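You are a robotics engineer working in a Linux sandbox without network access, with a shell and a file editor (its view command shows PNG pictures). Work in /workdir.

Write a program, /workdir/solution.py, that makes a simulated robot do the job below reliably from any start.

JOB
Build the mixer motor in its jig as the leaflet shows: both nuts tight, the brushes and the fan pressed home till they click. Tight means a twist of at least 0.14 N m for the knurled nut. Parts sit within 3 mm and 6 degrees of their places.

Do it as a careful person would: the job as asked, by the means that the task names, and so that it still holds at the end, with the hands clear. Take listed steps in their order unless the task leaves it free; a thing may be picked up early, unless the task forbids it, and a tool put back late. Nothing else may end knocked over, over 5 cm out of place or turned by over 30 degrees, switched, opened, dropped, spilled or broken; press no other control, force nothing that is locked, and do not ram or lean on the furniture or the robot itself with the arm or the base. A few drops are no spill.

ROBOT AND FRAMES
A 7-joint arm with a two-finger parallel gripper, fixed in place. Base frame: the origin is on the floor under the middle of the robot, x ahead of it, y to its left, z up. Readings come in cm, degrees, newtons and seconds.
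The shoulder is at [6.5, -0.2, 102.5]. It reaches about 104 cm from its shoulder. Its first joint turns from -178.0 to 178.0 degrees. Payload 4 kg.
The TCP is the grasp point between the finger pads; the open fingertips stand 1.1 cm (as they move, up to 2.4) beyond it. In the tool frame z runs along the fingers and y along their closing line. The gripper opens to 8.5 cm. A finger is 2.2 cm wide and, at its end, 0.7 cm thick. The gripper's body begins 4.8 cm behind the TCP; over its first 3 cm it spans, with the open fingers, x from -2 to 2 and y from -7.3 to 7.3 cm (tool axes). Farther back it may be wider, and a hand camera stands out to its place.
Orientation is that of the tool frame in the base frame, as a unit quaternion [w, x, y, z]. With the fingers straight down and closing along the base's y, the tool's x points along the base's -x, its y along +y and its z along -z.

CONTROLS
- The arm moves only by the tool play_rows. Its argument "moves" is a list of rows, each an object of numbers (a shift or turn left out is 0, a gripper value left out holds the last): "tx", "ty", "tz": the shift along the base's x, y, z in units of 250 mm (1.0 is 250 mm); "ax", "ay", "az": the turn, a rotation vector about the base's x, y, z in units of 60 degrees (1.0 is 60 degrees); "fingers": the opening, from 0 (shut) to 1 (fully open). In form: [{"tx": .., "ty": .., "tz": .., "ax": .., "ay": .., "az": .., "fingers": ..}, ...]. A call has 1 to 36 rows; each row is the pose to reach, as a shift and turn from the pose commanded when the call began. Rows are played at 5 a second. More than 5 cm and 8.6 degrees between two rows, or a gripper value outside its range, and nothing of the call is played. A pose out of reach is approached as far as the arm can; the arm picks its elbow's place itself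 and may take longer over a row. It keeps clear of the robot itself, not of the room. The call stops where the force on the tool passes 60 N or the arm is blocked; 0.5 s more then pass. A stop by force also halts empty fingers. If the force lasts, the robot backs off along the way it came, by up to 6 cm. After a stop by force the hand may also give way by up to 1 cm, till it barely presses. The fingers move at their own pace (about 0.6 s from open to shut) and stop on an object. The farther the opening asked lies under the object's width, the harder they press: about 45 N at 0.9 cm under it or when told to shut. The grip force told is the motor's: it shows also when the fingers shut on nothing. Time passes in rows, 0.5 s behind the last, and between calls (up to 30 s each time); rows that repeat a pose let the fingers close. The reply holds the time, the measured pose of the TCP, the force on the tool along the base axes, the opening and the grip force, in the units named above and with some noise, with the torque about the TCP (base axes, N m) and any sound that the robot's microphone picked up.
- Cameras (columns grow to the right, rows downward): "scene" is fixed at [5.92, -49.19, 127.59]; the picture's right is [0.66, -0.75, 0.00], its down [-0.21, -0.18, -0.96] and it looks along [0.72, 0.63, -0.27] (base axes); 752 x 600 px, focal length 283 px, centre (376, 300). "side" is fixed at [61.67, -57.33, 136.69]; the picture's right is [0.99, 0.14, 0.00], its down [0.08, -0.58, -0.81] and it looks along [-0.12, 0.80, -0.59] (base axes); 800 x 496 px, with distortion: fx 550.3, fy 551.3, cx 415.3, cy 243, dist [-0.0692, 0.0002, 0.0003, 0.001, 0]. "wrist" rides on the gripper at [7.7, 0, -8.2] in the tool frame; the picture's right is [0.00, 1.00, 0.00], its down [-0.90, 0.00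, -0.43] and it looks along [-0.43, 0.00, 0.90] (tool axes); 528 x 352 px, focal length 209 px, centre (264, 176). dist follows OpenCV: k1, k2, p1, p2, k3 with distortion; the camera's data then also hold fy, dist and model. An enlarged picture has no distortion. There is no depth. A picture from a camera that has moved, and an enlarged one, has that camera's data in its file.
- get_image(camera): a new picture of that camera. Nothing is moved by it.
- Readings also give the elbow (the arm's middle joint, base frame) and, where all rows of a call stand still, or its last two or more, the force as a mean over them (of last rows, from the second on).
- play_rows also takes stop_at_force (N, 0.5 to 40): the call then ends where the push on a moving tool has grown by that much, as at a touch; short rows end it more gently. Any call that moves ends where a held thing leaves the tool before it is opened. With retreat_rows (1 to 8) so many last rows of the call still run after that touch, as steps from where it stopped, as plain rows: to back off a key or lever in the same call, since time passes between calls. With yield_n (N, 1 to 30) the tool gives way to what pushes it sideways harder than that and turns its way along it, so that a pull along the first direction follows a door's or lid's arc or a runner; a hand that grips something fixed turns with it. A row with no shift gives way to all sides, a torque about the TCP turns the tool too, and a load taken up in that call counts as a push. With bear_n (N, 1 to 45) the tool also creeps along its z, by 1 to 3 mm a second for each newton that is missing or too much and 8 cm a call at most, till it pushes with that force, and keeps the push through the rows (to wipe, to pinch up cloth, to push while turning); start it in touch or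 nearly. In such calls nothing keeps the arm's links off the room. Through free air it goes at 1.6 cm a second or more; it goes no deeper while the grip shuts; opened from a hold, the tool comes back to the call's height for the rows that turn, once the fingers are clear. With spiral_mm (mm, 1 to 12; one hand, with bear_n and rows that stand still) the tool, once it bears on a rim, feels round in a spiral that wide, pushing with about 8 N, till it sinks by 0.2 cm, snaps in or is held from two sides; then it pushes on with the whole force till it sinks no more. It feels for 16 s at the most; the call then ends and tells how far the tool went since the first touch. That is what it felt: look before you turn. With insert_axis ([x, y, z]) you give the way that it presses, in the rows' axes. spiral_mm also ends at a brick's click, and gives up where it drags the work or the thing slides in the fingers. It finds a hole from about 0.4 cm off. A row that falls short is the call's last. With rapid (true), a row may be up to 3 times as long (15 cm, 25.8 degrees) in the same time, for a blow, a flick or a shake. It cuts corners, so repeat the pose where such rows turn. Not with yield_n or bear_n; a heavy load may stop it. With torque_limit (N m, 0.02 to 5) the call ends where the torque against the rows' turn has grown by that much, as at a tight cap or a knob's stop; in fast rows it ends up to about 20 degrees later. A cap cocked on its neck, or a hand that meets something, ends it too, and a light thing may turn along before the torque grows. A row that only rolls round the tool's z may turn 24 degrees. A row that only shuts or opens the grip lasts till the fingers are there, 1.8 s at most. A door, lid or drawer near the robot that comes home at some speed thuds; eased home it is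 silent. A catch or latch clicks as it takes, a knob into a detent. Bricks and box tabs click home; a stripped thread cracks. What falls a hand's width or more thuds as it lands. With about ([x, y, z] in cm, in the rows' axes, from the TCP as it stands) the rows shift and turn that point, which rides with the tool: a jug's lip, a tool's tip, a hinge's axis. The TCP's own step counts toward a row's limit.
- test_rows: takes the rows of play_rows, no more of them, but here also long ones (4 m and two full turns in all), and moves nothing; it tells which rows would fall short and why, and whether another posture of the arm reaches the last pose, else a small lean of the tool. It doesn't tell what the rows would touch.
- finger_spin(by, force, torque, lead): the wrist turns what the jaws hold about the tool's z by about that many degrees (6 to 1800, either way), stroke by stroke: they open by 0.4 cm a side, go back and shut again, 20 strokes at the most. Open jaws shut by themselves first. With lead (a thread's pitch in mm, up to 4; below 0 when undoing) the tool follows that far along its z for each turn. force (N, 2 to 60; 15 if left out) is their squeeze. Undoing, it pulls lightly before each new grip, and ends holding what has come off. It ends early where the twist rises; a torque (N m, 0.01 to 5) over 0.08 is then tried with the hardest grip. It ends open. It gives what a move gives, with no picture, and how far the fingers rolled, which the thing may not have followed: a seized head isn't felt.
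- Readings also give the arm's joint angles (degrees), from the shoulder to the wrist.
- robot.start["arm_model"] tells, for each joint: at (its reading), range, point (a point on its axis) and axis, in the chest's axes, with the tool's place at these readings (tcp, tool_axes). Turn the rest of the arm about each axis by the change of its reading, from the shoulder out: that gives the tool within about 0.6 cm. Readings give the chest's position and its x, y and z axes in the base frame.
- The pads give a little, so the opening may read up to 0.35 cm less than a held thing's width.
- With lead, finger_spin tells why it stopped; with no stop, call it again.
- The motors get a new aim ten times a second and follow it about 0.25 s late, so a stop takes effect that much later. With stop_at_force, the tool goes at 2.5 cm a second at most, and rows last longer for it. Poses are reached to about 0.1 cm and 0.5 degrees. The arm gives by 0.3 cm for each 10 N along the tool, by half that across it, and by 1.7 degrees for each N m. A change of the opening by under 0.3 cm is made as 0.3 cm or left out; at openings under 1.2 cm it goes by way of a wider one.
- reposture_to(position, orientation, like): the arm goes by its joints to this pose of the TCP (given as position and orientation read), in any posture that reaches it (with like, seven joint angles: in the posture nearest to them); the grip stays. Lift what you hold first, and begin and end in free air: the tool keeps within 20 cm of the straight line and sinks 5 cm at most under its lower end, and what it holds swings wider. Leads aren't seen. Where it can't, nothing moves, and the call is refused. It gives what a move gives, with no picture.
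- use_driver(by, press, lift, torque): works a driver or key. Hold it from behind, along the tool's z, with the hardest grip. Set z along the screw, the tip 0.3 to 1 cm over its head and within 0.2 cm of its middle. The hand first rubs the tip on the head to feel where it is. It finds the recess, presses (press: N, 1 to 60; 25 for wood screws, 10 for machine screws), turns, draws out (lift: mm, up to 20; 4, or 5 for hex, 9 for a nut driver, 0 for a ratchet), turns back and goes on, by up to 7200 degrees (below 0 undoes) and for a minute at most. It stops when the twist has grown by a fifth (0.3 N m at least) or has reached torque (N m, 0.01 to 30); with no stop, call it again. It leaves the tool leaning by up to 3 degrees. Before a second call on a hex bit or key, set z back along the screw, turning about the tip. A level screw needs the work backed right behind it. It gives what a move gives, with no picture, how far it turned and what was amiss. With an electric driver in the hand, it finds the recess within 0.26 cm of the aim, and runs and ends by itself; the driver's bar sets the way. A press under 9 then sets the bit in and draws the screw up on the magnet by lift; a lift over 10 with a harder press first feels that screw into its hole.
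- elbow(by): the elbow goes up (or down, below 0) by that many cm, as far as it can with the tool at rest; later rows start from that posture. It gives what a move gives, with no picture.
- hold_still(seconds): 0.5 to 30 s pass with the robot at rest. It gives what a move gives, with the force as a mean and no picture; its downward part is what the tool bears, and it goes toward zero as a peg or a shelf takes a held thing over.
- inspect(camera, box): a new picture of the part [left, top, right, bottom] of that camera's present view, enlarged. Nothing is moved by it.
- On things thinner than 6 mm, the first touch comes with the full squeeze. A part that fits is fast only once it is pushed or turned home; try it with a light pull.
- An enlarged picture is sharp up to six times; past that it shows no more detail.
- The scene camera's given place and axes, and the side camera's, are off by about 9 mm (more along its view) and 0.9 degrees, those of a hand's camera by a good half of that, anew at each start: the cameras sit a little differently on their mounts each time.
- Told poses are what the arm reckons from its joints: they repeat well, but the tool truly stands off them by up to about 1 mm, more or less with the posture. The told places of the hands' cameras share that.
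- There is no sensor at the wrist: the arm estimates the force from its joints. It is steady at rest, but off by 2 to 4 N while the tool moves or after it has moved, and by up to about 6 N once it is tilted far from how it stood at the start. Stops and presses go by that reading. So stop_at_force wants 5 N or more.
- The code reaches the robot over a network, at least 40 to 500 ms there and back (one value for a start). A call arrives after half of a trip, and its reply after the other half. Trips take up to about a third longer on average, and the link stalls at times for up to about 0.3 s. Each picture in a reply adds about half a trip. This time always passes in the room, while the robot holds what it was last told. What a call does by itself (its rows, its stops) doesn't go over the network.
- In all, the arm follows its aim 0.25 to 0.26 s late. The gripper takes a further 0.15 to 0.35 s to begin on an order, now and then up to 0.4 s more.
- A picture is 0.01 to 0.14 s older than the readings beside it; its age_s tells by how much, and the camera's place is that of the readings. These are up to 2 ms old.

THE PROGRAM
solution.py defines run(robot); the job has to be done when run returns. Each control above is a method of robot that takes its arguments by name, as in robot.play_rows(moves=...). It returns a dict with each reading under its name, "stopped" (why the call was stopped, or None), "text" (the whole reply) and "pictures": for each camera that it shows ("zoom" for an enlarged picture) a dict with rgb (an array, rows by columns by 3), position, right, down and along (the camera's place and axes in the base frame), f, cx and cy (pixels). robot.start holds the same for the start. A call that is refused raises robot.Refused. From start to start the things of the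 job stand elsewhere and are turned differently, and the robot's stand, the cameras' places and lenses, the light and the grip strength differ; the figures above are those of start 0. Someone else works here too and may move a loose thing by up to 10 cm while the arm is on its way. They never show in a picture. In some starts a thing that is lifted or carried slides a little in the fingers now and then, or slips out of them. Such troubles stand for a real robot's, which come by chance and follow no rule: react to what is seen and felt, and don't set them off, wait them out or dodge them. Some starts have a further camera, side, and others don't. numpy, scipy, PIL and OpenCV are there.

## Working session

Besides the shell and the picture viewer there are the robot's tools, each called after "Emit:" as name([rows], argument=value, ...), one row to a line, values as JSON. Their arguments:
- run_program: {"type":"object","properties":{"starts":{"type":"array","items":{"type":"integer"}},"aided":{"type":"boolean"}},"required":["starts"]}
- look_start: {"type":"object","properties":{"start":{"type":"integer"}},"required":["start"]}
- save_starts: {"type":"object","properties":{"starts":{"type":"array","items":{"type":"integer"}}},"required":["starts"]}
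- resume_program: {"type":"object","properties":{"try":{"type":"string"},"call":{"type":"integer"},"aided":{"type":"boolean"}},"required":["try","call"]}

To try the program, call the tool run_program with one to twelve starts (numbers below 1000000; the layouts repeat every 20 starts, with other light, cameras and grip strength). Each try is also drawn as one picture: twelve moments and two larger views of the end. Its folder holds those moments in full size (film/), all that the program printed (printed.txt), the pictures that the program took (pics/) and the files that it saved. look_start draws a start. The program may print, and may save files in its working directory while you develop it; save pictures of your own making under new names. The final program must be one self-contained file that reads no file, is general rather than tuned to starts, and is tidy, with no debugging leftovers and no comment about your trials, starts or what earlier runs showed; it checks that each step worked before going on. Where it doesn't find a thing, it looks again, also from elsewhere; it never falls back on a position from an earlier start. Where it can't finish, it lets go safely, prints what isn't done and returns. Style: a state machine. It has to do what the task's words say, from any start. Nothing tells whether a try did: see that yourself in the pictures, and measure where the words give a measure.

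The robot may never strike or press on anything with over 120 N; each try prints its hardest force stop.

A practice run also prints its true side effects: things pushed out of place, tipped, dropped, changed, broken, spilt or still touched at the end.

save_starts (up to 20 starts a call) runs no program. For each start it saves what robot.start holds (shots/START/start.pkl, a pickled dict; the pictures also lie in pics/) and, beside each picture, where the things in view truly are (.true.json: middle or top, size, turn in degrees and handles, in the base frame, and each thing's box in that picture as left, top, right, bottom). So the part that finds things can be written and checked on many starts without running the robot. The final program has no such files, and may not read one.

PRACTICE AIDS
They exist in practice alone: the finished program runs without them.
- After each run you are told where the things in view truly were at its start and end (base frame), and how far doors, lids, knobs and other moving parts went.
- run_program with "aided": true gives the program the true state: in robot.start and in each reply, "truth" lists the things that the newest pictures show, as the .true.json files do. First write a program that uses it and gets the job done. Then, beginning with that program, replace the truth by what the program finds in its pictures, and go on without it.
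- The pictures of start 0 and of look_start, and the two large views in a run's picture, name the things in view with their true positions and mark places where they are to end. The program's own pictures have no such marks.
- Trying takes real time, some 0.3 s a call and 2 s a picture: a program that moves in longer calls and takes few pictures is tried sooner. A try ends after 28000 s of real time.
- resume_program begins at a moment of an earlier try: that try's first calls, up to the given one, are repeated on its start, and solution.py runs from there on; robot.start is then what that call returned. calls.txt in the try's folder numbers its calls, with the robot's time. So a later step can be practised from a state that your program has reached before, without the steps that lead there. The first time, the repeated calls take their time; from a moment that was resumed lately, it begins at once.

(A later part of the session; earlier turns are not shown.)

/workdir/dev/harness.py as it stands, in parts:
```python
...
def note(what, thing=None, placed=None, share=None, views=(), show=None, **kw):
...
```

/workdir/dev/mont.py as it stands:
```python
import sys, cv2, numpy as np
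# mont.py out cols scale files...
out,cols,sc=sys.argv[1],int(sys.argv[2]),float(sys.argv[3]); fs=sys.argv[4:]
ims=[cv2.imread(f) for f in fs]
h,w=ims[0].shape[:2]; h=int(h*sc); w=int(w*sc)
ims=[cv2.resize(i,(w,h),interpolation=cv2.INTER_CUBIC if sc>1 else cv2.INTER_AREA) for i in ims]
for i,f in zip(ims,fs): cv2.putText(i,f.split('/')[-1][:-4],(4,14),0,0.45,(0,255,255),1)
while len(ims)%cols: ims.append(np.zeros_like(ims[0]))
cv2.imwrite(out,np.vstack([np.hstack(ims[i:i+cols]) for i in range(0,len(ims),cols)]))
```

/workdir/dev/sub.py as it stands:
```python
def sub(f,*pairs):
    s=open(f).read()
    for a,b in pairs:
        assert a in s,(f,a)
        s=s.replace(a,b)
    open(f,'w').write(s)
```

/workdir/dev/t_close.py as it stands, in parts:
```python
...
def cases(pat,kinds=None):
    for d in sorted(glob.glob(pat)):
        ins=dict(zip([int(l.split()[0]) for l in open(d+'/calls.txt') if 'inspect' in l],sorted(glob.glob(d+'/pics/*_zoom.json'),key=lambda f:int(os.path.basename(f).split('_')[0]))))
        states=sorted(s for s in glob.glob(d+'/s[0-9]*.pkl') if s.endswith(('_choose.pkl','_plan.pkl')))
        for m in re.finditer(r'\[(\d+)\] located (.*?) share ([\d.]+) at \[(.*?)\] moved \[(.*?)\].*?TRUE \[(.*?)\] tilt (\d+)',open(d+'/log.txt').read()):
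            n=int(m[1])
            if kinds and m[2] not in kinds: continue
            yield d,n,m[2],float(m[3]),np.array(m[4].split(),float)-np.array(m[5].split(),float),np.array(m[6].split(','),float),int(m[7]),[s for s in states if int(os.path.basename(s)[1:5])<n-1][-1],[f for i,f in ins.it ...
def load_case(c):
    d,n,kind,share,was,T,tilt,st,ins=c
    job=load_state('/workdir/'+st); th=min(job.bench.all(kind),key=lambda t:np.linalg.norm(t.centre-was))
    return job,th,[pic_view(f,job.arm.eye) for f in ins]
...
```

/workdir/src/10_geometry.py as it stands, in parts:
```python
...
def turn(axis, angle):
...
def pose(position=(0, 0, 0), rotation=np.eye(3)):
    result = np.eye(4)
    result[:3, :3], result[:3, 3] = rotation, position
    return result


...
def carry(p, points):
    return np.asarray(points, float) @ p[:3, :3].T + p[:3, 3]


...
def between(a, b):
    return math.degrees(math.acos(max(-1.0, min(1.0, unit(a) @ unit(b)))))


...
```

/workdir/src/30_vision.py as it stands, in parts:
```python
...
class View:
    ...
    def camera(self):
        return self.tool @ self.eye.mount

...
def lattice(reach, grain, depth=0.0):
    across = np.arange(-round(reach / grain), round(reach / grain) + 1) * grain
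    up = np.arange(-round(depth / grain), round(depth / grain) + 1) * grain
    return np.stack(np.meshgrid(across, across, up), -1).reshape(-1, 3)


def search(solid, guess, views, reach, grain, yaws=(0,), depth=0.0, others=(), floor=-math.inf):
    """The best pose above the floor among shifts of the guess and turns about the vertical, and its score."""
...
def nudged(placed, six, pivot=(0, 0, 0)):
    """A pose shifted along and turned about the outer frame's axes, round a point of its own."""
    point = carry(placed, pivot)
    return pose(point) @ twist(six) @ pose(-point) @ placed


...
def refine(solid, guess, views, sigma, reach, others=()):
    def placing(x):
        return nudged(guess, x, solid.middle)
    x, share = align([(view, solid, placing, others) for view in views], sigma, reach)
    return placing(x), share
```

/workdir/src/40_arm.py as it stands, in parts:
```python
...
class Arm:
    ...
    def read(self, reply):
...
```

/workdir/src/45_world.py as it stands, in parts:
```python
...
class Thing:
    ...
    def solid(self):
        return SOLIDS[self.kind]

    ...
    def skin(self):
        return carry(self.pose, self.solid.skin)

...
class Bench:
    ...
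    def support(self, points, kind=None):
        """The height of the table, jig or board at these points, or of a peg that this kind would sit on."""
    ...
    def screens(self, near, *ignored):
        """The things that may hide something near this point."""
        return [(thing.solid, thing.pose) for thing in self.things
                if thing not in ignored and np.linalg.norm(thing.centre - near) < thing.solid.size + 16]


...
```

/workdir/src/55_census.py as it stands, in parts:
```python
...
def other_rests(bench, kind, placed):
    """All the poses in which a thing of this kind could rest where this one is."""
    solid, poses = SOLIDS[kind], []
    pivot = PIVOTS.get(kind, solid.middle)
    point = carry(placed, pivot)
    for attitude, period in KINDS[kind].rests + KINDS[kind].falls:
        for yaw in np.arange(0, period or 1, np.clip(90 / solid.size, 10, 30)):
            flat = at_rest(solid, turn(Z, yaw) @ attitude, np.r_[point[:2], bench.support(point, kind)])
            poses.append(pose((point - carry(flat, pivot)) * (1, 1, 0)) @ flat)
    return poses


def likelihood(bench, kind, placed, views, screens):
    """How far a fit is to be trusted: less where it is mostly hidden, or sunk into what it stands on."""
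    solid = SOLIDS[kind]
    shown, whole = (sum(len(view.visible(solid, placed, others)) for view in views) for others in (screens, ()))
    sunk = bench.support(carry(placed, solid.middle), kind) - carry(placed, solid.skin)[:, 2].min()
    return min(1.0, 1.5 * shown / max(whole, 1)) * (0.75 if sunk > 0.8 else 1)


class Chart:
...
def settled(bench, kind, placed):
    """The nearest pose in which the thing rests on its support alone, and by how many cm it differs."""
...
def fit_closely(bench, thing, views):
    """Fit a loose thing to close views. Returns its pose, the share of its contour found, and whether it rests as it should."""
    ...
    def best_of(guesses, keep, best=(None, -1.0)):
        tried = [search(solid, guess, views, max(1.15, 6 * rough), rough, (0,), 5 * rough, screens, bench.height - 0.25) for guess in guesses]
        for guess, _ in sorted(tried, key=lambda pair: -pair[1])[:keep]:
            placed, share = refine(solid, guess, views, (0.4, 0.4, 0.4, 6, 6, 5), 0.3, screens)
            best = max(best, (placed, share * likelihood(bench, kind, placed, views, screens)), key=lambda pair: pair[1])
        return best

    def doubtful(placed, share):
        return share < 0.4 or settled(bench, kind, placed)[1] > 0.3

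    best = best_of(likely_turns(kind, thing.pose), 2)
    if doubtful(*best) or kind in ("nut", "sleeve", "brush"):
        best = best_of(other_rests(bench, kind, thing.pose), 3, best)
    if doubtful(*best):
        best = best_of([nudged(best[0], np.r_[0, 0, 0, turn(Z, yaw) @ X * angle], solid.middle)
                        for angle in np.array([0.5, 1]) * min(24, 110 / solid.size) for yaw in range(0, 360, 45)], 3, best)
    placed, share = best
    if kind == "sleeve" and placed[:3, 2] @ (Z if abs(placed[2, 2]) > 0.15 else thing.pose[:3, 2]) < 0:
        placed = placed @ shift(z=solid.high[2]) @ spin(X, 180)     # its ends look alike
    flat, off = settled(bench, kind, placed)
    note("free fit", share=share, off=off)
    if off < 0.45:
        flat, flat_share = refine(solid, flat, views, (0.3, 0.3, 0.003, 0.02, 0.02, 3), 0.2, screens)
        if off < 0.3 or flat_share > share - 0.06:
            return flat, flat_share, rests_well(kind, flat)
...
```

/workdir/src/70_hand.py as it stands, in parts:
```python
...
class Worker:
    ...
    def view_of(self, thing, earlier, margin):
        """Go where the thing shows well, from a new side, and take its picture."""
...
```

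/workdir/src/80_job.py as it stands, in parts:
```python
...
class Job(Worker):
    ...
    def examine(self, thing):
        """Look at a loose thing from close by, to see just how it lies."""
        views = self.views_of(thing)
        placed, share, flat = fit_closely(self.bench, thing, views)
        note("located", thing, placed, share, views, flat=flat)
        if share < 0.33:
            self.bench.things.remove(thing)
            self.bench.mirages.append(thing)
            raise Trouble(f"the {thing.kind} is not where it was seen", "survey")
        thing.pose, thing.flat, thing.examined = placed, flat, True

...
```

```bash
cd /workdir && ls runs/052_start104/n03[0-4]*located* ; python dev/mont.py /tmp/m1.png 1 1 runs/052_start111/n0240_located.jpg runs/052_start104/n0307_located.jpg runs/052_start104/n0331_located.jpg; ./lg 052 104 300 380 "push\|anchor" 170
```

```text
runs/052_start104/n0307_located.jpg
runs/052_start104/n0331_located.jpg
runs/052_start104/n0337_located.jpg
runs/052_start104/n0342_located.jpg
[301] verified armature share 0.53 at [31.7 38.69 82.74] moved [0.01 0.05 0.05] rot [0.5 0.15 -0.] TRUE [31.7, 38.7, 82.7] tilt 0 local=[0.1 -0.08 0.85] tilt=0.48
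[301] == choose sleeve t=602
[307] located sleeve share 0.43 at [39.22 32.32 73.52] moved [-0.24 0.51 1.14] rot [-12.66 13.15 179.05] TRUE [39.2, 32.2, 73.2] tilt 72 flat=False
[307] grasp kind=sleeve staging=True pitch=-20 hold=[-1.03 0.01 3.98] polar=[42.17 46.33 74.91 58.36 0.3 90.29]
[310] pre-grasp sleeve share 0.34 at [39.19 32.21 73.52] moved [-0.03 -0.11 -0.] rot [-0. 0.01 0.22] 
[313] closed width=1.20 want=1.20 force=[0.5 3. -0.1] err=[0.01 0.01 0.02]
[314] hand fit shares=[0.34 0.4 0.3]
[314] in hand sleeve share 0.40 at [39.19 32.18 73.64] moved [-0.01 -0.03 0.12] rot [20.41 19.03 0.1] by=1.11 slid=[-0.99 0. 0.03] turn=[-0.01 27.84 -0.]
[315] in hand sleeve share 0.41 at [39.19 32.18 73.64] moved [0. -0.03 0.12] rot [20.42 19.03 0.09] by=0.00 slid=[0. 0. 0.] turn=[-0. 0.01 -0.]
[315] SLID kind=sleeve by=1.11 unsure=True
[316] == set_down sleeve t=661
[317] hand fit shares=[0.28 0.6 0.6]
[317] in hand sleeve share 0.60 at [39.3 32.09 78.27] moved [0.08 -0.11 4.67] rot [11.43 10.83 0.17] by=1.23 slid=[-0.08 0. -0.43] turn=[0.11 15.69 0.]
[318] hand fit shares=[0.54 0.55 0.54]
[318] in hand sleeve share 0.54 at [39.29 32.09 78.22] moved [0.07 -0.11 4.62] rot [11.41 10.87 0.22] by=0.03 slid=[-0.02 -0. 0.02] turn=[0.06 0. 0.]
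[318] SLID kind=sleeve by=1.20 unsure=True
[318] set down back=True at=[40.31 31.01 74.93] polar=[42.09 46.25 74.93 58.21 0.43 90.7]
[322] in hand sleeve share 0.62 at [39.26 32.08 73.91] moved [-0.03 -0.02 -4.32] rot [-0.35 -0.04 0.09] by=0.38 slid=[-0.31 0. 0.17] turn=[0.06 -0.35 0.]
[322] SLID kind=sleeve by=0.38 unsure=True
[324] == choose sleeve t=671
[331] located sleeve share 0.46 at [38.95 32.19 72.59] moved [-0.35 0.08 -1.29] rot [-24.5 -19.92 -6.48] TRUE [39.2, 32.4, 73.2] tilt 73 flat=True
[331] TROUBLE in plan: there is no way to grasp the sleeve 
[331] == recover sleeve t=688
[331] == choose sleeve t=688
[337] located sleeve share 0.65 at [39.1 32.27 73.19] moved [0.15 0.08 0.61] rot [-26.99 6.7 2.72] TRUE [39.2, 32.4, 73.2] tilt 73 flat=False
[337] grasp kind=sleeve staging=True pitch=-10 hold=[-0.81 -0.34 4.15] polar=[42.14 46.2 74.63 63.15 0.3 90.27]
[342] located bearing share 0.55 at [46.97 24.89 73.78] moved [0.11 -0.12 -0.2] rot [0. 0. 3.78] TRUE [47.0, 25.0, 73.7] tilt 0 flat=True
[342] grasp kind=sleeve staging=True pitch=-10 hold=[-0.81 -0.34 4.15] polar=[42.14 46.2 74.63 63.15 0.3 90.27]
[344] pre-grasp sleeve share 0.76 at [39.17 32.24 73.19] moved [0.08 -0.03 -0.] rot [0.02 0.03 0.12] 
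[349] closed width=1.20 want=1.20 force=[1.8 2.6 6.4] err=[0.11 0.1 0.08]
[350] hand fit shares=[0.27 0. 0.]
[350] in hand sleeve share 0.27 at [39.21 32.33 73.22] moved [0.03 0.09 0.03] rot [-0.1 0.12 0.16] by=0.05 slid=[0.02 -0.01 0.04] turn=[-0. -0.02 0.]
[350] SLID kind=sleeve by=0.00 unsure=True
[351] == set_down sleeve t=795
[352] in hand sleeve share 0.42 at [39.2 32.3 77.11] moved [-0.09 -0.04 3.92] rot [-0.29 0.24 0.23] by=0.19 slid=[0.17 0.01 -0.07] turn=[-0.01 0.03 0.]
[352] SLID kind=sleeve by=0.19 unsure=False
[352] set down back=False at=[24. 55.95 76.17] polar=[72.15 58.77 76.17 -1.99 9.6 10.59]
[355] in hand sleeve share 0.52 at [23.85 55.17 76.97] moved [-15.4 22.83 -0.13] rot [-72.85 -23.13 -42.84] by=0.17 slid=[0.05 0.01 0.15] turn=[0.02 -1.48 0.]
[355] SLID kind=sleeve by=0.17 unsure=False
[355] set down back=False at=[23.99 55.92 76.32] polar=[72.15 58.74 76.32 -1.73 8.14 10.59]
[357] in hand sleeve share 0.61 at [23.93 55.21 77.18] moved [0.1 0.11 0.22] rot [0.72 -0.43 0.49] by=0.04 slid=[0.01 0.01 0.01] turn=[-0.02 -0.52 -0.]
[361] in hand sleeve share 0.64 at [23.81 55.21 74.23] moved [-0.13 0.06 -2.9] rot [0.45 -0.14 -0.05] by=0.02 slid=[-0.01 0.01 -0.01] turn=[0. 0.33 -0.]
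[363] == choose sleeve t=825
[369] located sleeve share 0.61 at [23.79 55.07 74.13] moved [-0.03 -0.1 -0.07] rot [0.16 0.69 119.72] TRUE [23.8, 55.2, 74.1] tilt 0 flat=True
[369] grasp kind=sleeve staging=False pitch=0 hold=[0. 0. 4.29] polar=[72.08 57.87 76.32 -0. 0. 0.]
[371] pre-grasp sleeve share 0.80 at [23.84 55.11 74.14] moved [0.04 0.04 0.] rot [0.01 0. -0.] 
[373] closed width=1.24 want=1.20 force=[-0.4 0.4 0.7] err=[0.01 0.04 0.]
[374] in hand sleeve share 0.73 at [23.88 55.13 74.16] moved [0.04 0.02 0.03] rot [0.01 -0.08 -0.05] by=0.07 slid=[-0.03 0.07 0.] turn=[0.01 -0.02 -0.]
[376] in hand sleeve share 0.73 at [23.89 55.11 78.2] moved [-0.01 0.04 4.06] rot [-0.18 -0.02 -0.04] by=0.02 slid=[-0. 0.01 0.] turn=[0.01 -0.22 -0.]
[376] placing cost=0.13 drop=0 polar=[61.12 47.3 87.78 0.13 -0.26 44.12]
[377] == aim sleeve t=843
[378] hand fit shares=[0.62 0.62 0.74]
[378] in hand sleeve share 0.62 at [28.87 41.35 93.77] moved [4.94 -13.76 15.57] rot [0.16 -0.28 32.42] by=0.01 slid=[-0.01 0. 0.] turn=[-0.01 0.2 0.]
```

View /tmp/m1.png

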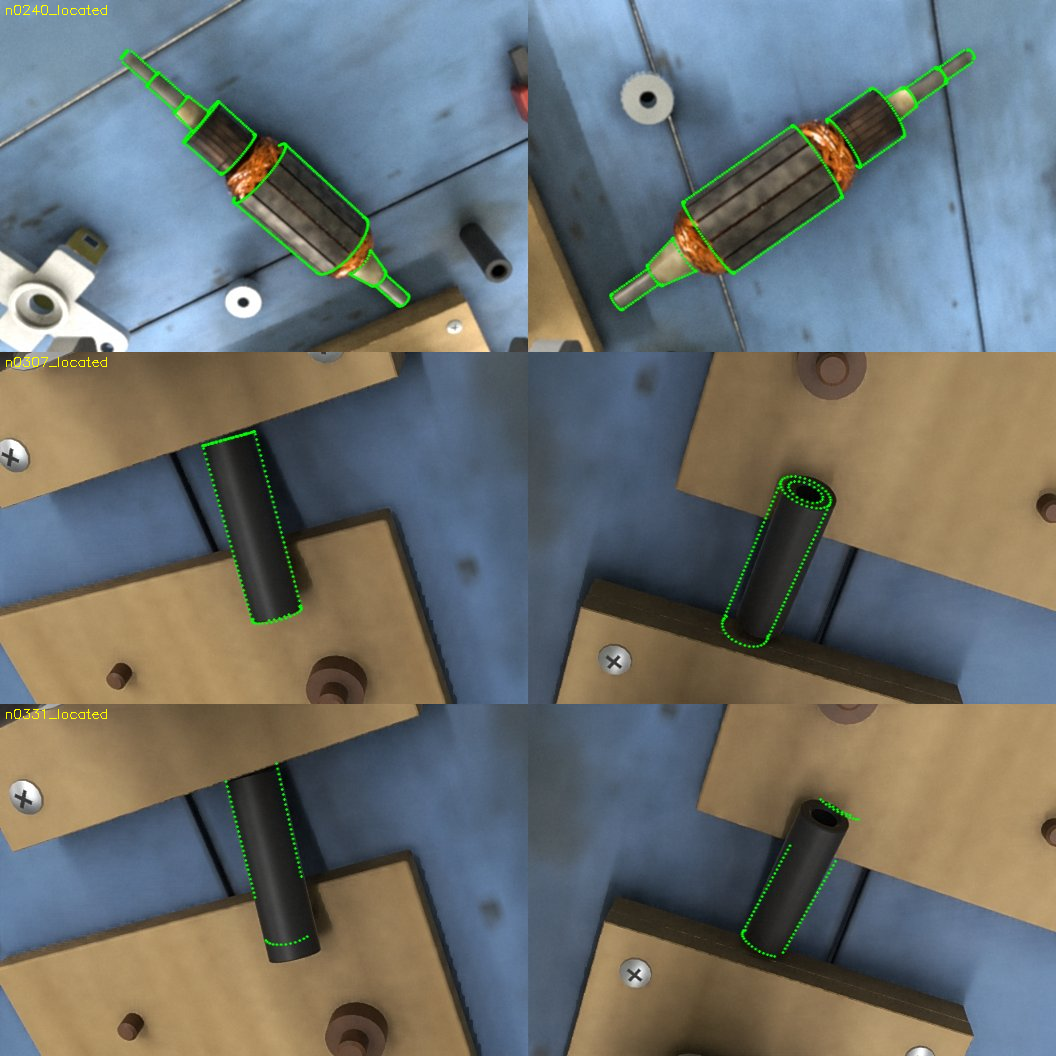

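```bash
cd /workdir && cat > /tmp/e.py <<'EOF'
exec(open('/workdir/dev/sub.py').read())
sub('src/55_census.py',
("""        return share < 0.4 or settled(bench, kind, placed)[1] > 0.3
""","""        skin = carry(placed, solid.skin)
        return share < 0.4 or settled(bench, kind, placed)[1] > 0.3 or (bench.support(skin) - skin[:, 2]).max() > 0.3
"""),
("""    if doubtful(*best):
        best = best_of([nudged(best[0], np.r_[0, 0, 0, turn(Z, yaw) @ X * angle], solid.middle)
                        for angle in np.array([0.5, 1]) * min(24, 110 / solid.size) for yaw in range(0, 360, 45)], 3, best)
""","""    for angles in ((0.5, 1), (0.25,)):
        if doubtful(*best):
            best = best_of([nudged(best[0], np.r_[0, 0, 0, turn(Z, yaw) @ X * angle * min(24, 110 / solid.size)], solid.middle)
                            for angle in angles for yaw in range(0, 360, 45)], 4, best)
"""))
sub('src/80_job.py',("""        if share < 0.33:
            self.bench.things.remove(thing)""","""        if share < (0.28 if thing.solid.size > 3 else 0.33):
            self.bench.things.remove(thing)"""))
EOF
python /tmp/e.py; export OMP_NUM_THREADS=1 OPENBLAS_NUM_THREADS=1; python dev/t_close.py 'runs/05[02]_start*4' 0 1 sleeve;  python dev/t_close.py 'runs/045_start44' 0 1 sleeve; grep -h "located\|pre-grasp" runs/04[5-9]*/log.txt runs/05*/log.txt | awk '{for(i=1;i<=NF;i++) if($i=="share" && $(i+1)<0.40) print}' | cut -c1-170
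```

```text
050_start54 688 sleeve 0.70 0.70 0.82 0.08 0.06 0.04 0 0 1 0.4
050_start54 724 sleeve 0.54 0.54 0.75 0.08 0.13 0.04 0 0 1 0.4
050_start64 359 sleeve 0.58 0.34 0.42 0.04 0.05 0.82 64 72 0 1.5
050_start64 382 sleeve 0.62 0.62 0.70 0.04 0.03 -0.03 90 90 1 0.4
050_start64 420 sleeve 0.81 0.81 0.83 0.02 0.01 -0.00 0 180 1 0.4
050_start64 455 sleeve 0.75 0.75 0.85 0.06 0.05 -0.00 0 0 1 0.4
052_start104 307 sleeve 0.43 0.43 0.46 0.02 0.24 0.48 96 72 0 1.4
052_start104 331 sleeve 0.46 0.50 0.61 0.05 0.20 0.01 70 73 0 1.3
052_start104 337 sleeve 0.65 0.66 0.64 0.01 0.16 -0.00 73 73 0 1.3
052_start104 369 sleeve 0.61 0.61 0.88 0.06 0.13 0.03 0 0 1 0.4
052_start104 402 sleeve 0.70 0.70 0.82 0.06 0.12 0.03 0 0 1 0.4
052_start114 360 sleeve 0.60 0.60 0.83 0.06 0.07 -0.00 0 0 1 0.4
052_start114 392 sleeve 0.51 0.51 0.73 0.07 0.03 -0.00 0 0 1 0.4
[210] pre-grasp field coil share 0.06 at [27.41 48.91 75.57] moved [ 0.08  0.14 -0.  ] rot [-0.01  0.03 -0.2 ] 
[216] located field coil share 0.12 at [27.33 46.97 77.6 ] moved [-0.   -1.8   2.03] rot [ 3.06  1.41 -0.75] TRUE [27.4, 48.7, 75.6] tilt 0 flat=False
[442] located nut share 0.01 at [71.42  6.38 72.04] moved [ 0.05 -0.66 -0.69] rot [-9.45 89.98 -9.41] TRUE [71.4, 6.9, 72.8] tilt 0 flat=False
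[188] located field coil share 0.39 at [15.63 58.32 75.58] moved [-0.    0.09 -0.  ] rot [ 0.   -0.    0.52] TRUE [15.5, 58.4, 75.6] tilt 0 flat=True
[194] located lower bracket share 0.16 at [67.12 59.27 79.21] moved [ 0.09 -0.75 -0.64] rot [-3.39 12.38  0.79] TRUE [28.1, 64.1, 80.4] tilt 0 flat=False
[224] located armature share 0.36 at [30.32 62.55 73.75] moved [0.01 0.   0.22] rot [-2.83  1.71 -1.12] TRUE [30.6, 62.4, 73.8] tilt 90 flat=True
[626] located brush share 0.39 at [57.86 35.75 72.37] moved [-0.35 -0.39 -0.15] rot [-20.89  21.23  -4.79] TRUE [59.4, 37.2, 72.7] tilt 90 flat=False
[628] pre-grasp brush share 0.29 at [57.91 35.72 72.37] moved [ 0.05 -0.03 -0.  ] rot [ 0.02  0.02 -0.  ] 
[636] pre-grasp brush share 0.29 at [58.   35.87 72.49] moved [ 0.02 -0.04 -0.  ] rot [ 0.01  0.01 -0.03] 
[642] located brush share 0.35 at [56.85 34.89 72.37] moved [-1.13 -1.02 -0.12] rot [  0.81   1.97 179.36] TRUE [59.4, 37.2, 72.7] tilt 90 flat=False
[644] pre-grasp brush share 0.34 at [56.86 34.96 72.37] moved [ 0.01  0.06 -0.  ] rot [0.01 0.01 0.07] 
[665] located brush share 0.32 at [65.79 24.39 72.41] moved [ 0.46  0.33 -0.4 ] rot [-15.08 -10.17  -0.62] TRUE [66.1, 23.7, 73.7] tilt 180 flat=False
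[780] located brush share 0.25 at [66.65 22.75 72.72] moved [-0.45 -1.39  0.2 ] rot [  0.  -0. -85.] TRUE [66.1, 23.7, 73.7] tilt 180 flat=True
[875] located brush share 0.26 at [67.16 24.27 72.72] moved [-0.05  0.04  0.4 ] rot [-0.    0.    1.75] TRUE [66.1, 23.7, 73.7] tilt 180 flat=True
[948] located brush share 0.39 at [65.6  23.34 72.29] moved [ 0.17  0.2  -0.23] rot [ 2.68 -4.39 -0.25] TRUE [66.1, 23.7, 73.7] tilt 180 flat=False
[950] pre-grasp brush share 0.39 at [65.58 23.28 72.29] moved [-0.02 -0.06  0.  ] rot [-0.   -0.    0.04] 
[999] located brush share 0.37 at [67.07 23.9  72.24] moved [-0.2  -0.11  0.38] rot [-4.11 10.08 -0.19] TRUE [67.0, 23.9, 73.7] tilt 180 flat=False
[1044] located brush share 0.37 at [67.42 23.95 71.58] moved [ 0.4  0.1 -0.4] rot [  7.5  -25.7   -0.75] TRUE [67.0, 23.9, 73.7] tilt 180 flat=False
[234] located armature share 0.12 at [81.13 56.   73.76] moved [ 1.76  2.48 -0.38] rot [-3.93 -4.48  6.47] TRUE [28.2, 43.5, 73.9] tilt 88 flat=True
[418] pre-grasp upper bracket share 0.02 at [60.85 38.11 73.71] moved [-0.11 -0.03  0.  ] rot [-0.   -0.   -0.02] 
[424] located upper bracket share 0.05 at [60.82 37.12 73.71] moved [-0.15 -1.02  0.  ] rot [-0.    0.   -1.08] TRUE [60.9, 38.3, 73.7] tilt 0 flat=True
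[717] located brush share 0.36 at [67.35  8.48 72.66] moved [-0.02 -0.09  0.08] rot [-0.32 -0.11 -0.17] TRUE [67.4, 8.6, 72.7] tilt 90 flat=True
[159] located lower bracket share 0.18 at [39.6  67.63 80.91] moved [0.15 0.04 0.29] rot [-0.5   0.37  1.98] TRUE [39.7, 67.7, 80.3] tilt 0 flat=False
[296] pre-grasp upper bracket share 0.33 at [65.28 39.85 74.12] moved [ 0.01 -0.02 -0.01] rot [ 0.   -0.15 -0.34] 
[145] located lower bracket share 0.38 at [17.4  52.88 76.47] moved [0.01 0.11 0.  ] rot [0.01 0.   0.38] TRUE [17.6, 52.8, 76.5] tilt 92 flat=False
[320] pre-grasp sleeve share 0.32 at [39.18 32.28 73.42] moved [ 0.06  0.02 -0.  ] rot [-0.   -0.01 -0.14] 
[478] located upper bracket share 0.12 at [49.08 50.44 74.41] moved [1.15 1.07 0.51] rot [ 0.16 -1.4  76.59] TRUE [48.1, 49.5, 73.7] tilt 0 flat=False
[495] pre-grasp air baffle share 0.04 at [ 2.88 68.15 72.89] moved [0.16 0.03 0.  ] rot [-0.   -0.    0.02] 
[501] located air baffle share 0.07 at [ 1.66 70.23 73.51] moved [-1.07  2.11  0.62] rot [12.56  0.91  3.73] TRUE [2.8, 68.3, 72.8] tilt 0 flat=False
[588] located field coil share 0.39 at [15.43 58.22 75.64] moved [-0.01 -0.04  0.2 ] rot [0.01 0.   4.68] TRUE [15.5, 58.4, 75.6] tilt 0 flat=True
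[986] located brush share 0.39 at [53.19 39.01 72.74] moved [0.03 0.07 0.2 ] rot [ 0.   -0.   -2.18] TRUE [53.2, 39.0, 72.7] tilt 90 flat=True
[193] pre-grasp air baffle share 0.02 at [ 5.11 55.05 72.84] moved [0.   0.11 0.  ] rot [-0.01  0.    0.03] 
[199] located air baffle share 0.05 at [ 6.44 55.38 72.99] moved [1.33 0.44 0.14] rot [ -0.98 -14.1   34.05] TRUE [5.1, 54.9, 72.8] tilt 0 flat=False
[218] located field coil share 0.37 at [50.39 58.04 75.52] moved [ 0.02  0.04 -0.  ] rot [-0.   -0.   -1.33] TRUE [50.4, 58.1, 75.6] tilt 0 flat=True
[543] located brush share 0.37 at [70.44 33.8  72.62] moved [-0.05  0.06  0.2 ] rot [ 0.    0.   -0.41] TRUE [70.5, 33.8, 72.7] tilt 90 flat=True
[181] located air baffle share 0.37 at [ 2.47 66.97 72.88] moved [ 0.06 -0.05 -0.  ] rot [ 0.    0.   -1.66] TRUE [2.5, 67.0, 72.8] tilt 0 flat=True
[183] pre-grasp air baffle share 0.01 at [ 2.47 66.97 72.88] moved [-0.  0.  0.] rot [-0.    0.    0.01] 
[189] located air baffle share 0.06 at [ 3.75 66.56 72.88] moved [ 1.28 -0.41  0.  ] rot [-0.    0.   -1.12] TRUE [2.5, 67.0, 72.8] tilt 0 flat=True
[310] pre-grasp sleeve share 0.34 at [39.19 32.21 73.52] moved [-0.03 -0.11 -0.  ] rot [-0.    0.01  0.22] 
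[539] located nut share 0.13 at [55.22 32.16 72.72] moved [-0.23 -0.69 -0.11] rot [  80.66   22.97 -121.9 ] TRUE [55.5, 33.0, 72.8] tilt 0 flat=False
[254] located armature share 0.16 at [74.76 50.53 74.81] moved [-4.72 -2.62  0.63] rot [ 17.84  -0.42 177.27] TRUE [28.2, 43.5, 73.9] tilt 88 flat=False
[436] located field coil share 0.19 at [38.03 69.19 75.33] moved [0.87 0.65 0.18] rot [ 2.19 -2.71 18.18] TRUE [37.1, 68.7, 74.8] tilt 90 flat=False
[500] located field coil share 0.20 at [36.51 68.67 76.48] moved [-0.05  0.73  0.94] rot [-15.4    2.06 -87.57] TRUE [37.1, 68.7, 74.8] tilt 90 flat=False
[240] located armature share 0.33 at [47.22 51.58 73.8 ] moved [ 0.01 -0.1   0.43] rot [4.27 8.38 1.  ] TRUE [47.1, 51.6, 73.8] tilt 90 flat=True
[357] located armature share 0.35 at [47.23 51.62 73.8 ] moved [ 0.02 -0.06  0.42] rot [2.1  4.12 0.83] TRUE [47.1, 51.6, 73.8] tilt 90 flat=True
[552] located nut share 0.39 at [16.05 50.33 72.8 ] moved [ 0.09 -0.06 -0.2 ] rot [ 0.  -0.  -0.1] TRUE [16.0, 50.3, 72.8] tilt 0 flat=True
[537] located brush share 0.38 at [68.21 31.32 72.71] moved [-0.09 -0.05  0.4 ] rot [-0.    0.    5.68] TRUE [68.2, 31.3, 72.7] tilt 90 flat=True
numpy/_core/fromnumeric.py:3860: RuntimeWarning: Mean of empty slice.
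  return _methods._mean(a, axis=axis, dtype=dtype,
numpy/_core/_methods.py:144: RuntimeWarning: invalid value encountered in scalar divide
  ret = ret.dtype.type(ret / rcount)
Traceback (most recent call last):
  File "/workdir/dev/t_close.py", line 26, in <module>
    print(c[0][5:],c[1],c[2].replace(' ','_'),f'{c[3]:.2f} {share:.2f} {np.mean([s for _,s in single]):.2f} {apart(single[0][0],single[1][0]):.2f} {np.hypot(*e[:2]):.2f} {e[2]:.2f} {between(placed[:3,2],Z):.0f} {c[6]} {int(flat)} {t:.1f}',flush=True)
                                                                                                                   ~~~~~~^^^
IndexError: list index out of range
```

```bash
cd /workdir && cat > /tmp/t3.py <<'EOF'
import sys; sys.argv=sys.argv[:1]
exec(open('/workdir/dev/t_close.py').read())
for c in cases('runs/05[02]_start*4',['sleeve']):
    if c[6] not in (72,73): continue
    job,th,views=load_case(c); sc=job.bench.screens(th.centre,th); solid=th.solid
    print(c[0],c[1],th.centre,th.pose[:3,2],c[5], [between(v.camera[:3,3]-th.centre,Z) for v in views],between(*[v.camera[:3,3]-th.centre for v in views]))
    for yaw in (-50,-45,-40):
        R=turn(Z,yaw)@turn(Y,72); g=pose(c[5]-R@solid.middle,R)
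        p,s=search(solid,g,views,1.15,0.14,(0,),0.7,sc,71.75); q,sh=refine(solid,p,views,(0.4,0.4,0.4,6,6,5),0.3,sc)
        print('  ',yaw,carry(p,solid.middle),round(s,2),carry(q,solid.middle),q[:3,2],round(sh,2),likelihood(job.bench,'sleeve',q,views,sc))
    tried=sorted([search(solid,g,views,1.15,0.14,(0,),0.7,sc,71.75) for g in other_rests(job.bench,'sleeve',th.pose)],key=lambda p:-p[1])
    for p,s in tried[:4]:
        q,sh=refine(solid,p,views,(0.4,0.4,0.4,6,6,5),0.3,sc)
        print('  rest',carry(p,solid.middle),p[:3,2],round(s,2),carry(q,solid.middle),q[:3,2],round(sh,2),likelihood(job.bench,'sleeve',q,views,sc))
EOF
python /tmp/t3.py
```

```text
runs/050_start64 359 [39.052 32.359 72.947] [-0.676  0.737  0.   ] [39.2 32.2 73.2] [28.64302032286238, 26.99096153883205] 40.039835818465704
   -50 [39.2  32.34 73.2 ] 0.47 [39.162 32.252 73.202] [ 0.67  -0.675  0.309] 0.53 1.0
   -45 [39.2 32.2 73.2] 0.51 [39.158 32.247 73.206] [ 0.673 -0.673  0.308] 0.53 1.0
   -40 [39.06 32.06 73.48] 0.51 [39.031 32.089 73.586] [ 0.754 -0.634  0.172] 0.34 1.0
  rest [39.192 32.079 73.107] [-0.866  0.5    0.   ] 0.34 [39.121 32.158 73.335] [-0.838  0.525  0.148] 0.28 1.0
  rest [39.612 32.359 73.107] [-0.5    0.866  0.   ] 0.3 [39.562 32.499 73.096] [-0.538  0.836  0.108] 0.2 1.0
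  rest [37.932 33.479 73.107] [0.5   0.866 0.   ] 0.15 [37.954 33.547 73.   ] [0.547 0.834 0.069] 0.13 1.0
  rest [39.052 31.519 72.827] [1. 0. 0.] 0.11 [38.935 31.541 72.68 ] [ 1.    -0.006 -0.025] 0.08 1.0
runs/052_start104 307 [39.462 31.812 72.386] [-0.676  0.737  0.   ] [39.2 32.2 73.2] [28.423600431548582, 19.89772653268225] 40.083798928537995
   -50 [39.2 32.2 73.2] 0.5 [39.176 32.091 73.229] [ 0.663 -0.665  0.343] 0.44 1.0
   -45 [39.2  32.2  73.34] 0.54 [39.196 32.072 73.151] [ 0.683 -0.641  0.35 ] 0.49 1.0
   -40 [39.06 32.06 73.34] 0.46 [39.206 32.049 73.13 ] [ 0.684 -0.634  0.361] 0.5 1.0
  rest [39.042 32.092 72.446] [-0.866  0.5    0.   ] 0.35 [38.831 32.184 72.578] [-0.861  0.509  0.006] 0.14 0.7783505154639175
  rest [39.042 32.092 72.866] [-0.5    0.866  0.   ] 0.29 [38.993 32.139 72.842] [-0.601  0.799  0.028] 0.4 1.0
  rest [39.182 32.372 74.135] [0. 0. 1.] 0.2 [39.249 32.3   74.082] [-0.008  0.046  0.999] 0.18 1.0
  rest [38.902 31.252 73.006] [1. 0. 0.] 0.11 [38.936 31.245 72.979] [ 0.999 -0.022 -0.023] 0.07 1.0
runs/052_start104 331 [39.301 32.115 73.879] [ 0.581 -0.623 -0.523] [39.2 32.4 73.2] [28.304687687254532, 19.82387585727096] 39.8783617725379
   -50 [39.2  32.26 73.34] 0.55 [39.17  32.269 73.285] [ 0.641 -0.707  0.299] 0.5 1.0
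   -45 [39.2  32.26 73.34] 0.53 [39.173 32.273 73.281] [ 0.645 -0.704  0.297] 0.5 1.0
   -40 [39.06 32.12 73.48] 0.45 [39.173 32.272 73.281] [ 0.646 -0.703  0.298] 0.51 1.0
  rest [38.601 31.695 72.306] [-0.866  0.5    0.   ] 0.34 [38.55  31.552 72.351] [-0.833  0.553 -0.037] 0.2 0.7320819112627986
  rest [38.181 31.135 72.306] [-0.5    0.866  0.   ] 0.34 [38.244 31.139 72.442] [-0.555  0.831  0.037] 0.23 0.8153310104529616
  rest [38.741 31.835 74.135] [0. 0. 1.] 0.2 [38.665 31.673 74.13 ] [-0.013  0.036  0.999] 0.11 1.0
  rest [40.281 30.995 72.866] [0. 1. 0.] 0.11 [40.431 31.009 72.883] [0.019 1.    0.004] 0.06 1.0
runs/052_start104 337 [38.95  32.191 72.587] [ 0.592 -0.806 -0.   ] [39.2 32.4 73.2] [28.26249207813669, 27.370941529942744] 39.87656296547281
   -50 [39.06 32.26 73.06] 0.54 [39.096 32.272 73.19 ] [ 0.646 -0.706  0.289] 0.64 1.0
   -45 [39.06 32.26 73.06] 0.53 [39.096 32.27  73.188] [ 0.646 -0.706  0.29 ] 0.64 1.0
   -40 [38.92 31.98 73.48] 0.49 [38.908 31.98  73.528] [ 0.764 -0.592  0.257] 0.29 1.0
  rest [39.09  31.911 73.286] [-0.866  0.5    0.   ] 0.41 [38.96  32.075 73.323] [-0.862  0.507  0.018] 0.17 1.0
  rest [38.95  32.191 72.726] [-0.5    0.866  0.   ] 0.38 [38.977 32.151 72.844] [-0.534  0.844  0.04 ] 0.34 1.0
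  rest [37.83  33.311 73.146] [0.5   0.866 0.   ] 0.13 [37.835 33.425 73.109] [0.529 0.845 0.08 ] 0.13 1.0
  rest [40.07  31.071 74.555] [0. 0. 1.] 0.11 [40.199 31.073 74.441] [-0.09   0.033  0.995] 0.13 1.0
```

```bash
cd /workdir && cat > /tmp/e.py <<'EOF'
exec(open('/workdir/dev/sub.py').read())
sub('src/55_census.py',
("""    for angles in ((0.5, 1), (0.25,)):
        if doubtful(*best):
            best = best_of([nudged(best[0], np.r_[0, 0, 0, turn(Z, yaw) @ X * angle * min(24, 110 / solid.size)], solid.middle)
                            for angle in angles for yaw in range(0, 360, 45)], 4, best)
""","""    tilts = [turn(Z, yaw) @ X * size for size in (0.5, 1) for yaw in range(0, 360, 45)]
    for turns in (tilts, lattice(1, 1, 1) * 0.35, lattice(1, 1, 1) * 0.2):
        if doubtful(*best) and (turns is tilts or best[1] > 0.22):
            best = best_of([nudged(best[0], np.r_[0, 0, 0, one * min(24, 110 / solid.size)], solid.middle) for one in turns], 4, best)
"""),
("np.clip(90 / solid.size, 10, 30)):\n            flat","15 if kind == \"sleeve\" else np.clip(90 / solid.size, 10, 30)):\n            flat"))
EOF
python /tmp/e.py; export OMP_NUM_THREADS=1 OPENBLAS_NUM_THREADS=1; python dev/t_close.py 'runs/05[02]_start*4' 0 1 sleeve; (python dev/t_close.py 'runs/05[02]_*' 0 2 > /tmp/c0.txt &  python dev/t_close.py 'runs/05[02]_*' 1 2 > /tmp/c1.txt; wait);  wc -l /tmp/c?.txt; echo; cat /tmp/c?.txt | awk '$8>0.25 || $9>0.25 || $9<-0.25 || ($3!="brush" && ($10-$11)^2>25) || $12==0 || $5<$4-0.02'
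```

```text
050_start54 688 sleeve 0.70 0.70 0.82 0.08 0.06 0.04 0 0 1 0.6
050_start54 724 sleeve 0.54 0.54 0.75 0.08 0.13 0.04 0 0 1 0.6
050_start64 359 sleeve 0.58 0.35 0.42 0.04 0.07 0.80 63 72 0 3.5
050_start64 382 sleeve 0.62 0.62 0.70 0.04 0.03 -0.03 90 90 1 0.6
050_start64 420 sleeve 0.81 0.81 0.83 0.02 0.01 -0.00 0 180 1 0.6
050_start64 455 sleeve 0.75 0.75 0.85 0.06 0.05 -0.00 0 0 1 0.6
052_start104 307 sleeve 0.43 0.53 0.53 0.02 0.21 -0.12 66 72 0 2.6
052_start104 331 sleeve 0.46 0.55 0.58 0.02 0.17 -0.14 80 73 0 2.8
052_start104 337 sleeve 0.65 0.66 0.64 0.01 0.16 -0.00 73 73 0 3.0
052_start104 369 sleeve 0.61 0.61 0.88 0.06 0.13 0.03 0 0 1 0.6
052_start104 402 sleeve 0.70 0.70 0.82 0.06 0.12 0.03 0 0 1 0.5
052_start114 360 sleeve 0.60 0.60 0.83 0.06 0.07 -0.00 0 0 1 0.6
052_start114 392 sleeve 0.51 0.51 0.73 0.07 0.03 -0.00 0 0 1 0.6
  211 /tmp/c0.txt
  210 /tmp/c1.txt
  421 total

050_start37 478 upper_bracket 0.12 0.12 0.12 0.07 1.35 0.71 1 0 0 3.5
050_start54 183 bearing 0.76 0.76 0.64 0.02 0.03 0.15 1 0 0 3.8
050_start54 210 bearing 0.68 0.69 0.65 0.03 0.07 0.08 1 0 0 3.8
050_start54 238 bearing 0.68 0.68 0.57 0.02 0.10 0.04 3 0 0 3.8
050_start55 194 armature 0.53 0.54 0.47 0.06 0.19 0.10 92 92 0 4.4
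050_start62 283 sleeve 0.69 0.63 0.73 0.05 0.02 -0.11 90 90 1 0.6
050_start62 330 sleeve 0.69 0.66 0.76 0.09 0.05 -0.11 90 90 1 0.5
050_start62 359 sleeve 0.69 0.66 0.76 0.05 0.08 -0.11 90 90 1 0.5
050_start62 399 sleeve 0.70 0.67 0.77 0.08 0.09 -0.11 90 90 1 0.6
052_start102 189 air_baffle 0.06 0.06 0.07 0.04 1.32 0.08 0 0 1 1.7
052_start104 331 sleeve 0.46 0.55 0.58 0.02 0.17 -0.14 80 73 0 2.9
052_start104 539 nut 0.13 0.13 0.12 0.00 0.89 -0.08 66 0 0 1.4
052_start106 254 armature 0.16 0.16 0.17 0.02 47.09 0.91 81 88 0 2.1
052_start107 225 armature 0.56 0.56 0.50 0.06 0.04 -0.04 88 88 0 4.6
052_start107 436 field_coil 0.19 0.19 0.20 0.03 1.05 0.53 3 90 0 1.7
052_start113 608 brush 0.50 0.51 0.50 0.01 0.05 -0.18 15 75 0 2.8
050_start38 708 fan 0.77 0.77 0.82 0.02 0.08 -0.06 9 9 0 5.1
050_start54 178 bearing 0.62 0.63 0.69 0.04 0.06 -0.01 1 0 0 3.8
050_start54 224 bearing 0.69 0.69 0.60 0.01 0.13 0.10 1 0 0 3.8
050_start54 255 bearing 0.43 0.45 0.46 0.06 0.22 -0.17 18 0 0 3.7
050_start54 501 air_baffle 0.07 0.07 0.08 0.03 2.24 0.71 13 0 0 1.7
050_start64 199 air_baffle 0.05 0.05 0.05 0.00 1.43 0.19 14 0 0 1.8
050_start64 359 sleeve 0.58 0.35 0.42 0.04 0.07 0.80 63 72 0 3.5
050_start64 420 sleeve 0.81 0.81 0.83 0.02 0.01 -0.00 0 180 1 0.6
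050_start69 548 fan 0.62 0.62 0.80 0.06 0.06 -0.23 19 19 0 3.8
052_start104 307 sleeve 0.43 0.53 0.53 0.02 0.21 -0.12 66 72 0 2.7
052_start104 337 sleeve 0.65 0.66 0.64 0.01 0.16 -0.00 73 73 0 3.0
052_start106 316 armature 0.61 0.61 0.59 0.04 0.03 0.05 88 88 0 4.8
052_start107 500 field_coil 0.20 0.20 0.21 0.04 0.59 1.68 14 90 0 1.7
052_start113 613 fan 0.61 0.61 0.78 0.06 0.09 0.01 8 8 0 3.6
052_start118 642 fan 0.74 0.74 0.75 0.01 0.01 -0.09 9 9 0 4.9
```

```bash
cd /workdir && cat > /tmp/e.py <<'EOF'
exec(open('/workdir/dev/sub.py').read())
sub('src/80_job.py',("""        placed, share, flat = fit_closely(self.bench, thing, views)
        note("located\"""","""        placed, share, flat = fit_closely(self.bench, thing, views)
        if share > 0.15 and (share < 0.36 or not flat):
            views.append(self.view_of(thing, views, 2.0))
            placed, share, flat = fit_closely(self.bench, thing, views)
        note("located\""""),
('''"""Look at a loose thing from close by, to see just how it lies."""''','''"""Look at a loose thing from close by, to see just how it lies; in doubt, from a third side too."""'''))
EOF
python /tmp/e.py; ls runs/052_start107 | grep -v "^n0\|^s0"; ls runs/052_start107/film; ls runs/052_start107/n04[0-9]*; ./lg 052 107 225 440 "push\|anchor\|hand fit" 150 | tail -32
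```

```text
calls.txt
film
film.png
log.txt
pics
printed.txt
solution.py
00_0s.png
01_26s.png
02_51s.png
03_93s.png
04_150s.png
05_187s.png
06_248s.png
07_312s.png
08_389s.png
09_538s.png
10_668s.png
11_795s.png
runs/052_start107/n0436_located.jpg
[239] aimed gap=0.25 off=[0. 0.01 0.02]
[240] in hand air baffle share 0.61 at [35.17 42.33 89.38] moved [0.09 -0.07 -1.69] rot [0.25 -0.23 -0.1] by=0.01 slid=[0. 0. 0.] turn=[0.02 -0.02 0.0
[242] inserted short=2.92 force=[-1.9 0.4 0.4] off=[0.01 0.05 2.92]
[250] verified air baffle share 0.70 at [35.11 42.4 77.44] moved [-0.02 0.03 0.04] rot [-0.11 -0.1 -0.3] TRUE [35.2, 42.4, 77.5] tilt 0 local=[-0.03 0
[250] == choose field coil t=476
[255] located field coil share 0.54 at [33. 61.09 75.55] moved [0.04 -0.05 -0.] rot [-0. -0. -1.05] TRUE [33.0, 61.1, 75.6] tilt 0 flat=True
[255] grasp kind=field coil staging=False pitch=0 hold=[0. 0. 5.7] polar=[66.15 66.8 77.65 -0. -0. 79.15]
[257] pre-grasp field coil share 0.50 at [32.97 61.14 75.53] moved [-0.03 0.05 -0.01] rot [0.24 -0.08 -0.16] 
[259] closed width=5.54 want=5.50 force=[-1. -0.9 -1.4] err=[-0.05 0.02 0.06]
[260] in hand field coil share 0.48 at [32.96 61.15 75.53] moved [-0. 0.01 -0.01] rot [0.22 -0.04 0.07] by=0.06 slid=[0.01 0.03 0.01] turn=[-0.2 0.11 
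[262] in hand field coil share 0.65 at [33.01 61.15 79.5] moved [0.04 -0.01 3.97] rot [-0.2 0.23 0.23] by=0.07 slid=[-0.03 -0.01 0.03] turn=[0.29 0.04
[262] placing cost=0.08 drop=0 polar=[55.58 51.42 83.03 0.06 -0.13 79.77]
[263] STOP play_rows stopped in row 5: the held thing left the tool; the commanded pose is now the measured one
[263] LOST width=4.52 asked=4.50 at=[32.99 61.19 89.63] text=stopped in row 5: the held thing left the tool; the commanded pose is now the measured on
[263] TROUBLE in bring: the part slipped out of the fingers 
[263] == slipped field coil t=493
[264] MOVED field coil [37.1, 68.7, 74.8] 90 from (34.6, 69.1, 74.9) tcp [33.0, 61.22, 92.71]
[264] == survey field coil t=494
[321] == take_stock field coil t=526
[321] stock missing ['field coil']
[321] == choose field coil t=535
[321] == survey field coil t=535
[376] == take_stock field coil t=569
[376] stock missing ['field coil']
[376] == choose field coil t=585
[376] == survey field coil t=585
[431] == take_stock field coil t=623
[431] stock fiel0.4 missing []
[431] == choose field coil t=639
[436] located field coil share 0.19 at [38.03 69.19 75.33] moved [0.87 0.65 0.18] rot [2.19 -2.71 18.18] TRUE [37.1, 68.7, 74.8] tilt 90 flat=False
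[436] TROUBLE in choose: the field coil is not where it was seen 
[436] == survey field coil t=656
```

```bash
cd /workdir && for f in $(grep -l "LOST" runs/0[345]*/log.txt); do echo "$f: $(tail -1 $(dirname $f)/printed.txt | cut -c1-40) | $(grep -A6 LOST $f | grep "LOST\|== slipped\|MOVED" | sed 's/text=.*//; s/width.*at=/at=/; s/from.*//; s/t=[0-9]*$//' | tr '\n' ' ' | sed 's/  */ /g' | cut -c1-260)"; done
```

```text
runs/044_start35/log.txt: done 2 pick the part slipped out of the  | [245] LOST at=[32.1 39.34 79.11] [245] == slipped lower bearing 
runs/045_start30/log.txt: done 14 None the part slipped out of the | [319] LOST at=[31.32 54.89 78.36] [319] == slipped armature [542] LOST at=[54.24 25.1 96.65] [542] == slipped upper bearing 
runs/045_start34/log.txt: done 14 None the part slipped out of the | [622] LOST at=[16.15 50.19 92.99] [622] == slipped nut 
runs/045_start35/log.txt: done 0 None no lower bracket is to be fo | [88] LOST at=[27.62 55.48 95.79] [88] == slipped lower bracket 
runs/045_start43/log.txt: done 12 None there is no way to grasp th | [573] LOST at=[58.51 36.31 78.75] [573] == slipped brush 
runs/050_start38/log.txt: done 14 None the upper bracket has slid  | [126] LOST at=[51.87 26.52 77.5 ] [126] == slipped lower bearing 
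runs/052_start107/log.txt: done 3 None no field coil is to be found | [263] LOST at=[32.99 61.19 89.63] [263] == slipped field coil [264] MOVED field coil [37.1, 68.7, 74.8] 90 
runs/052_start114/log.txt: done 14 None the upper bracket has slid  | [267] LOST at=[18.09 65.25 78.13] [267] == slipped armature 
```

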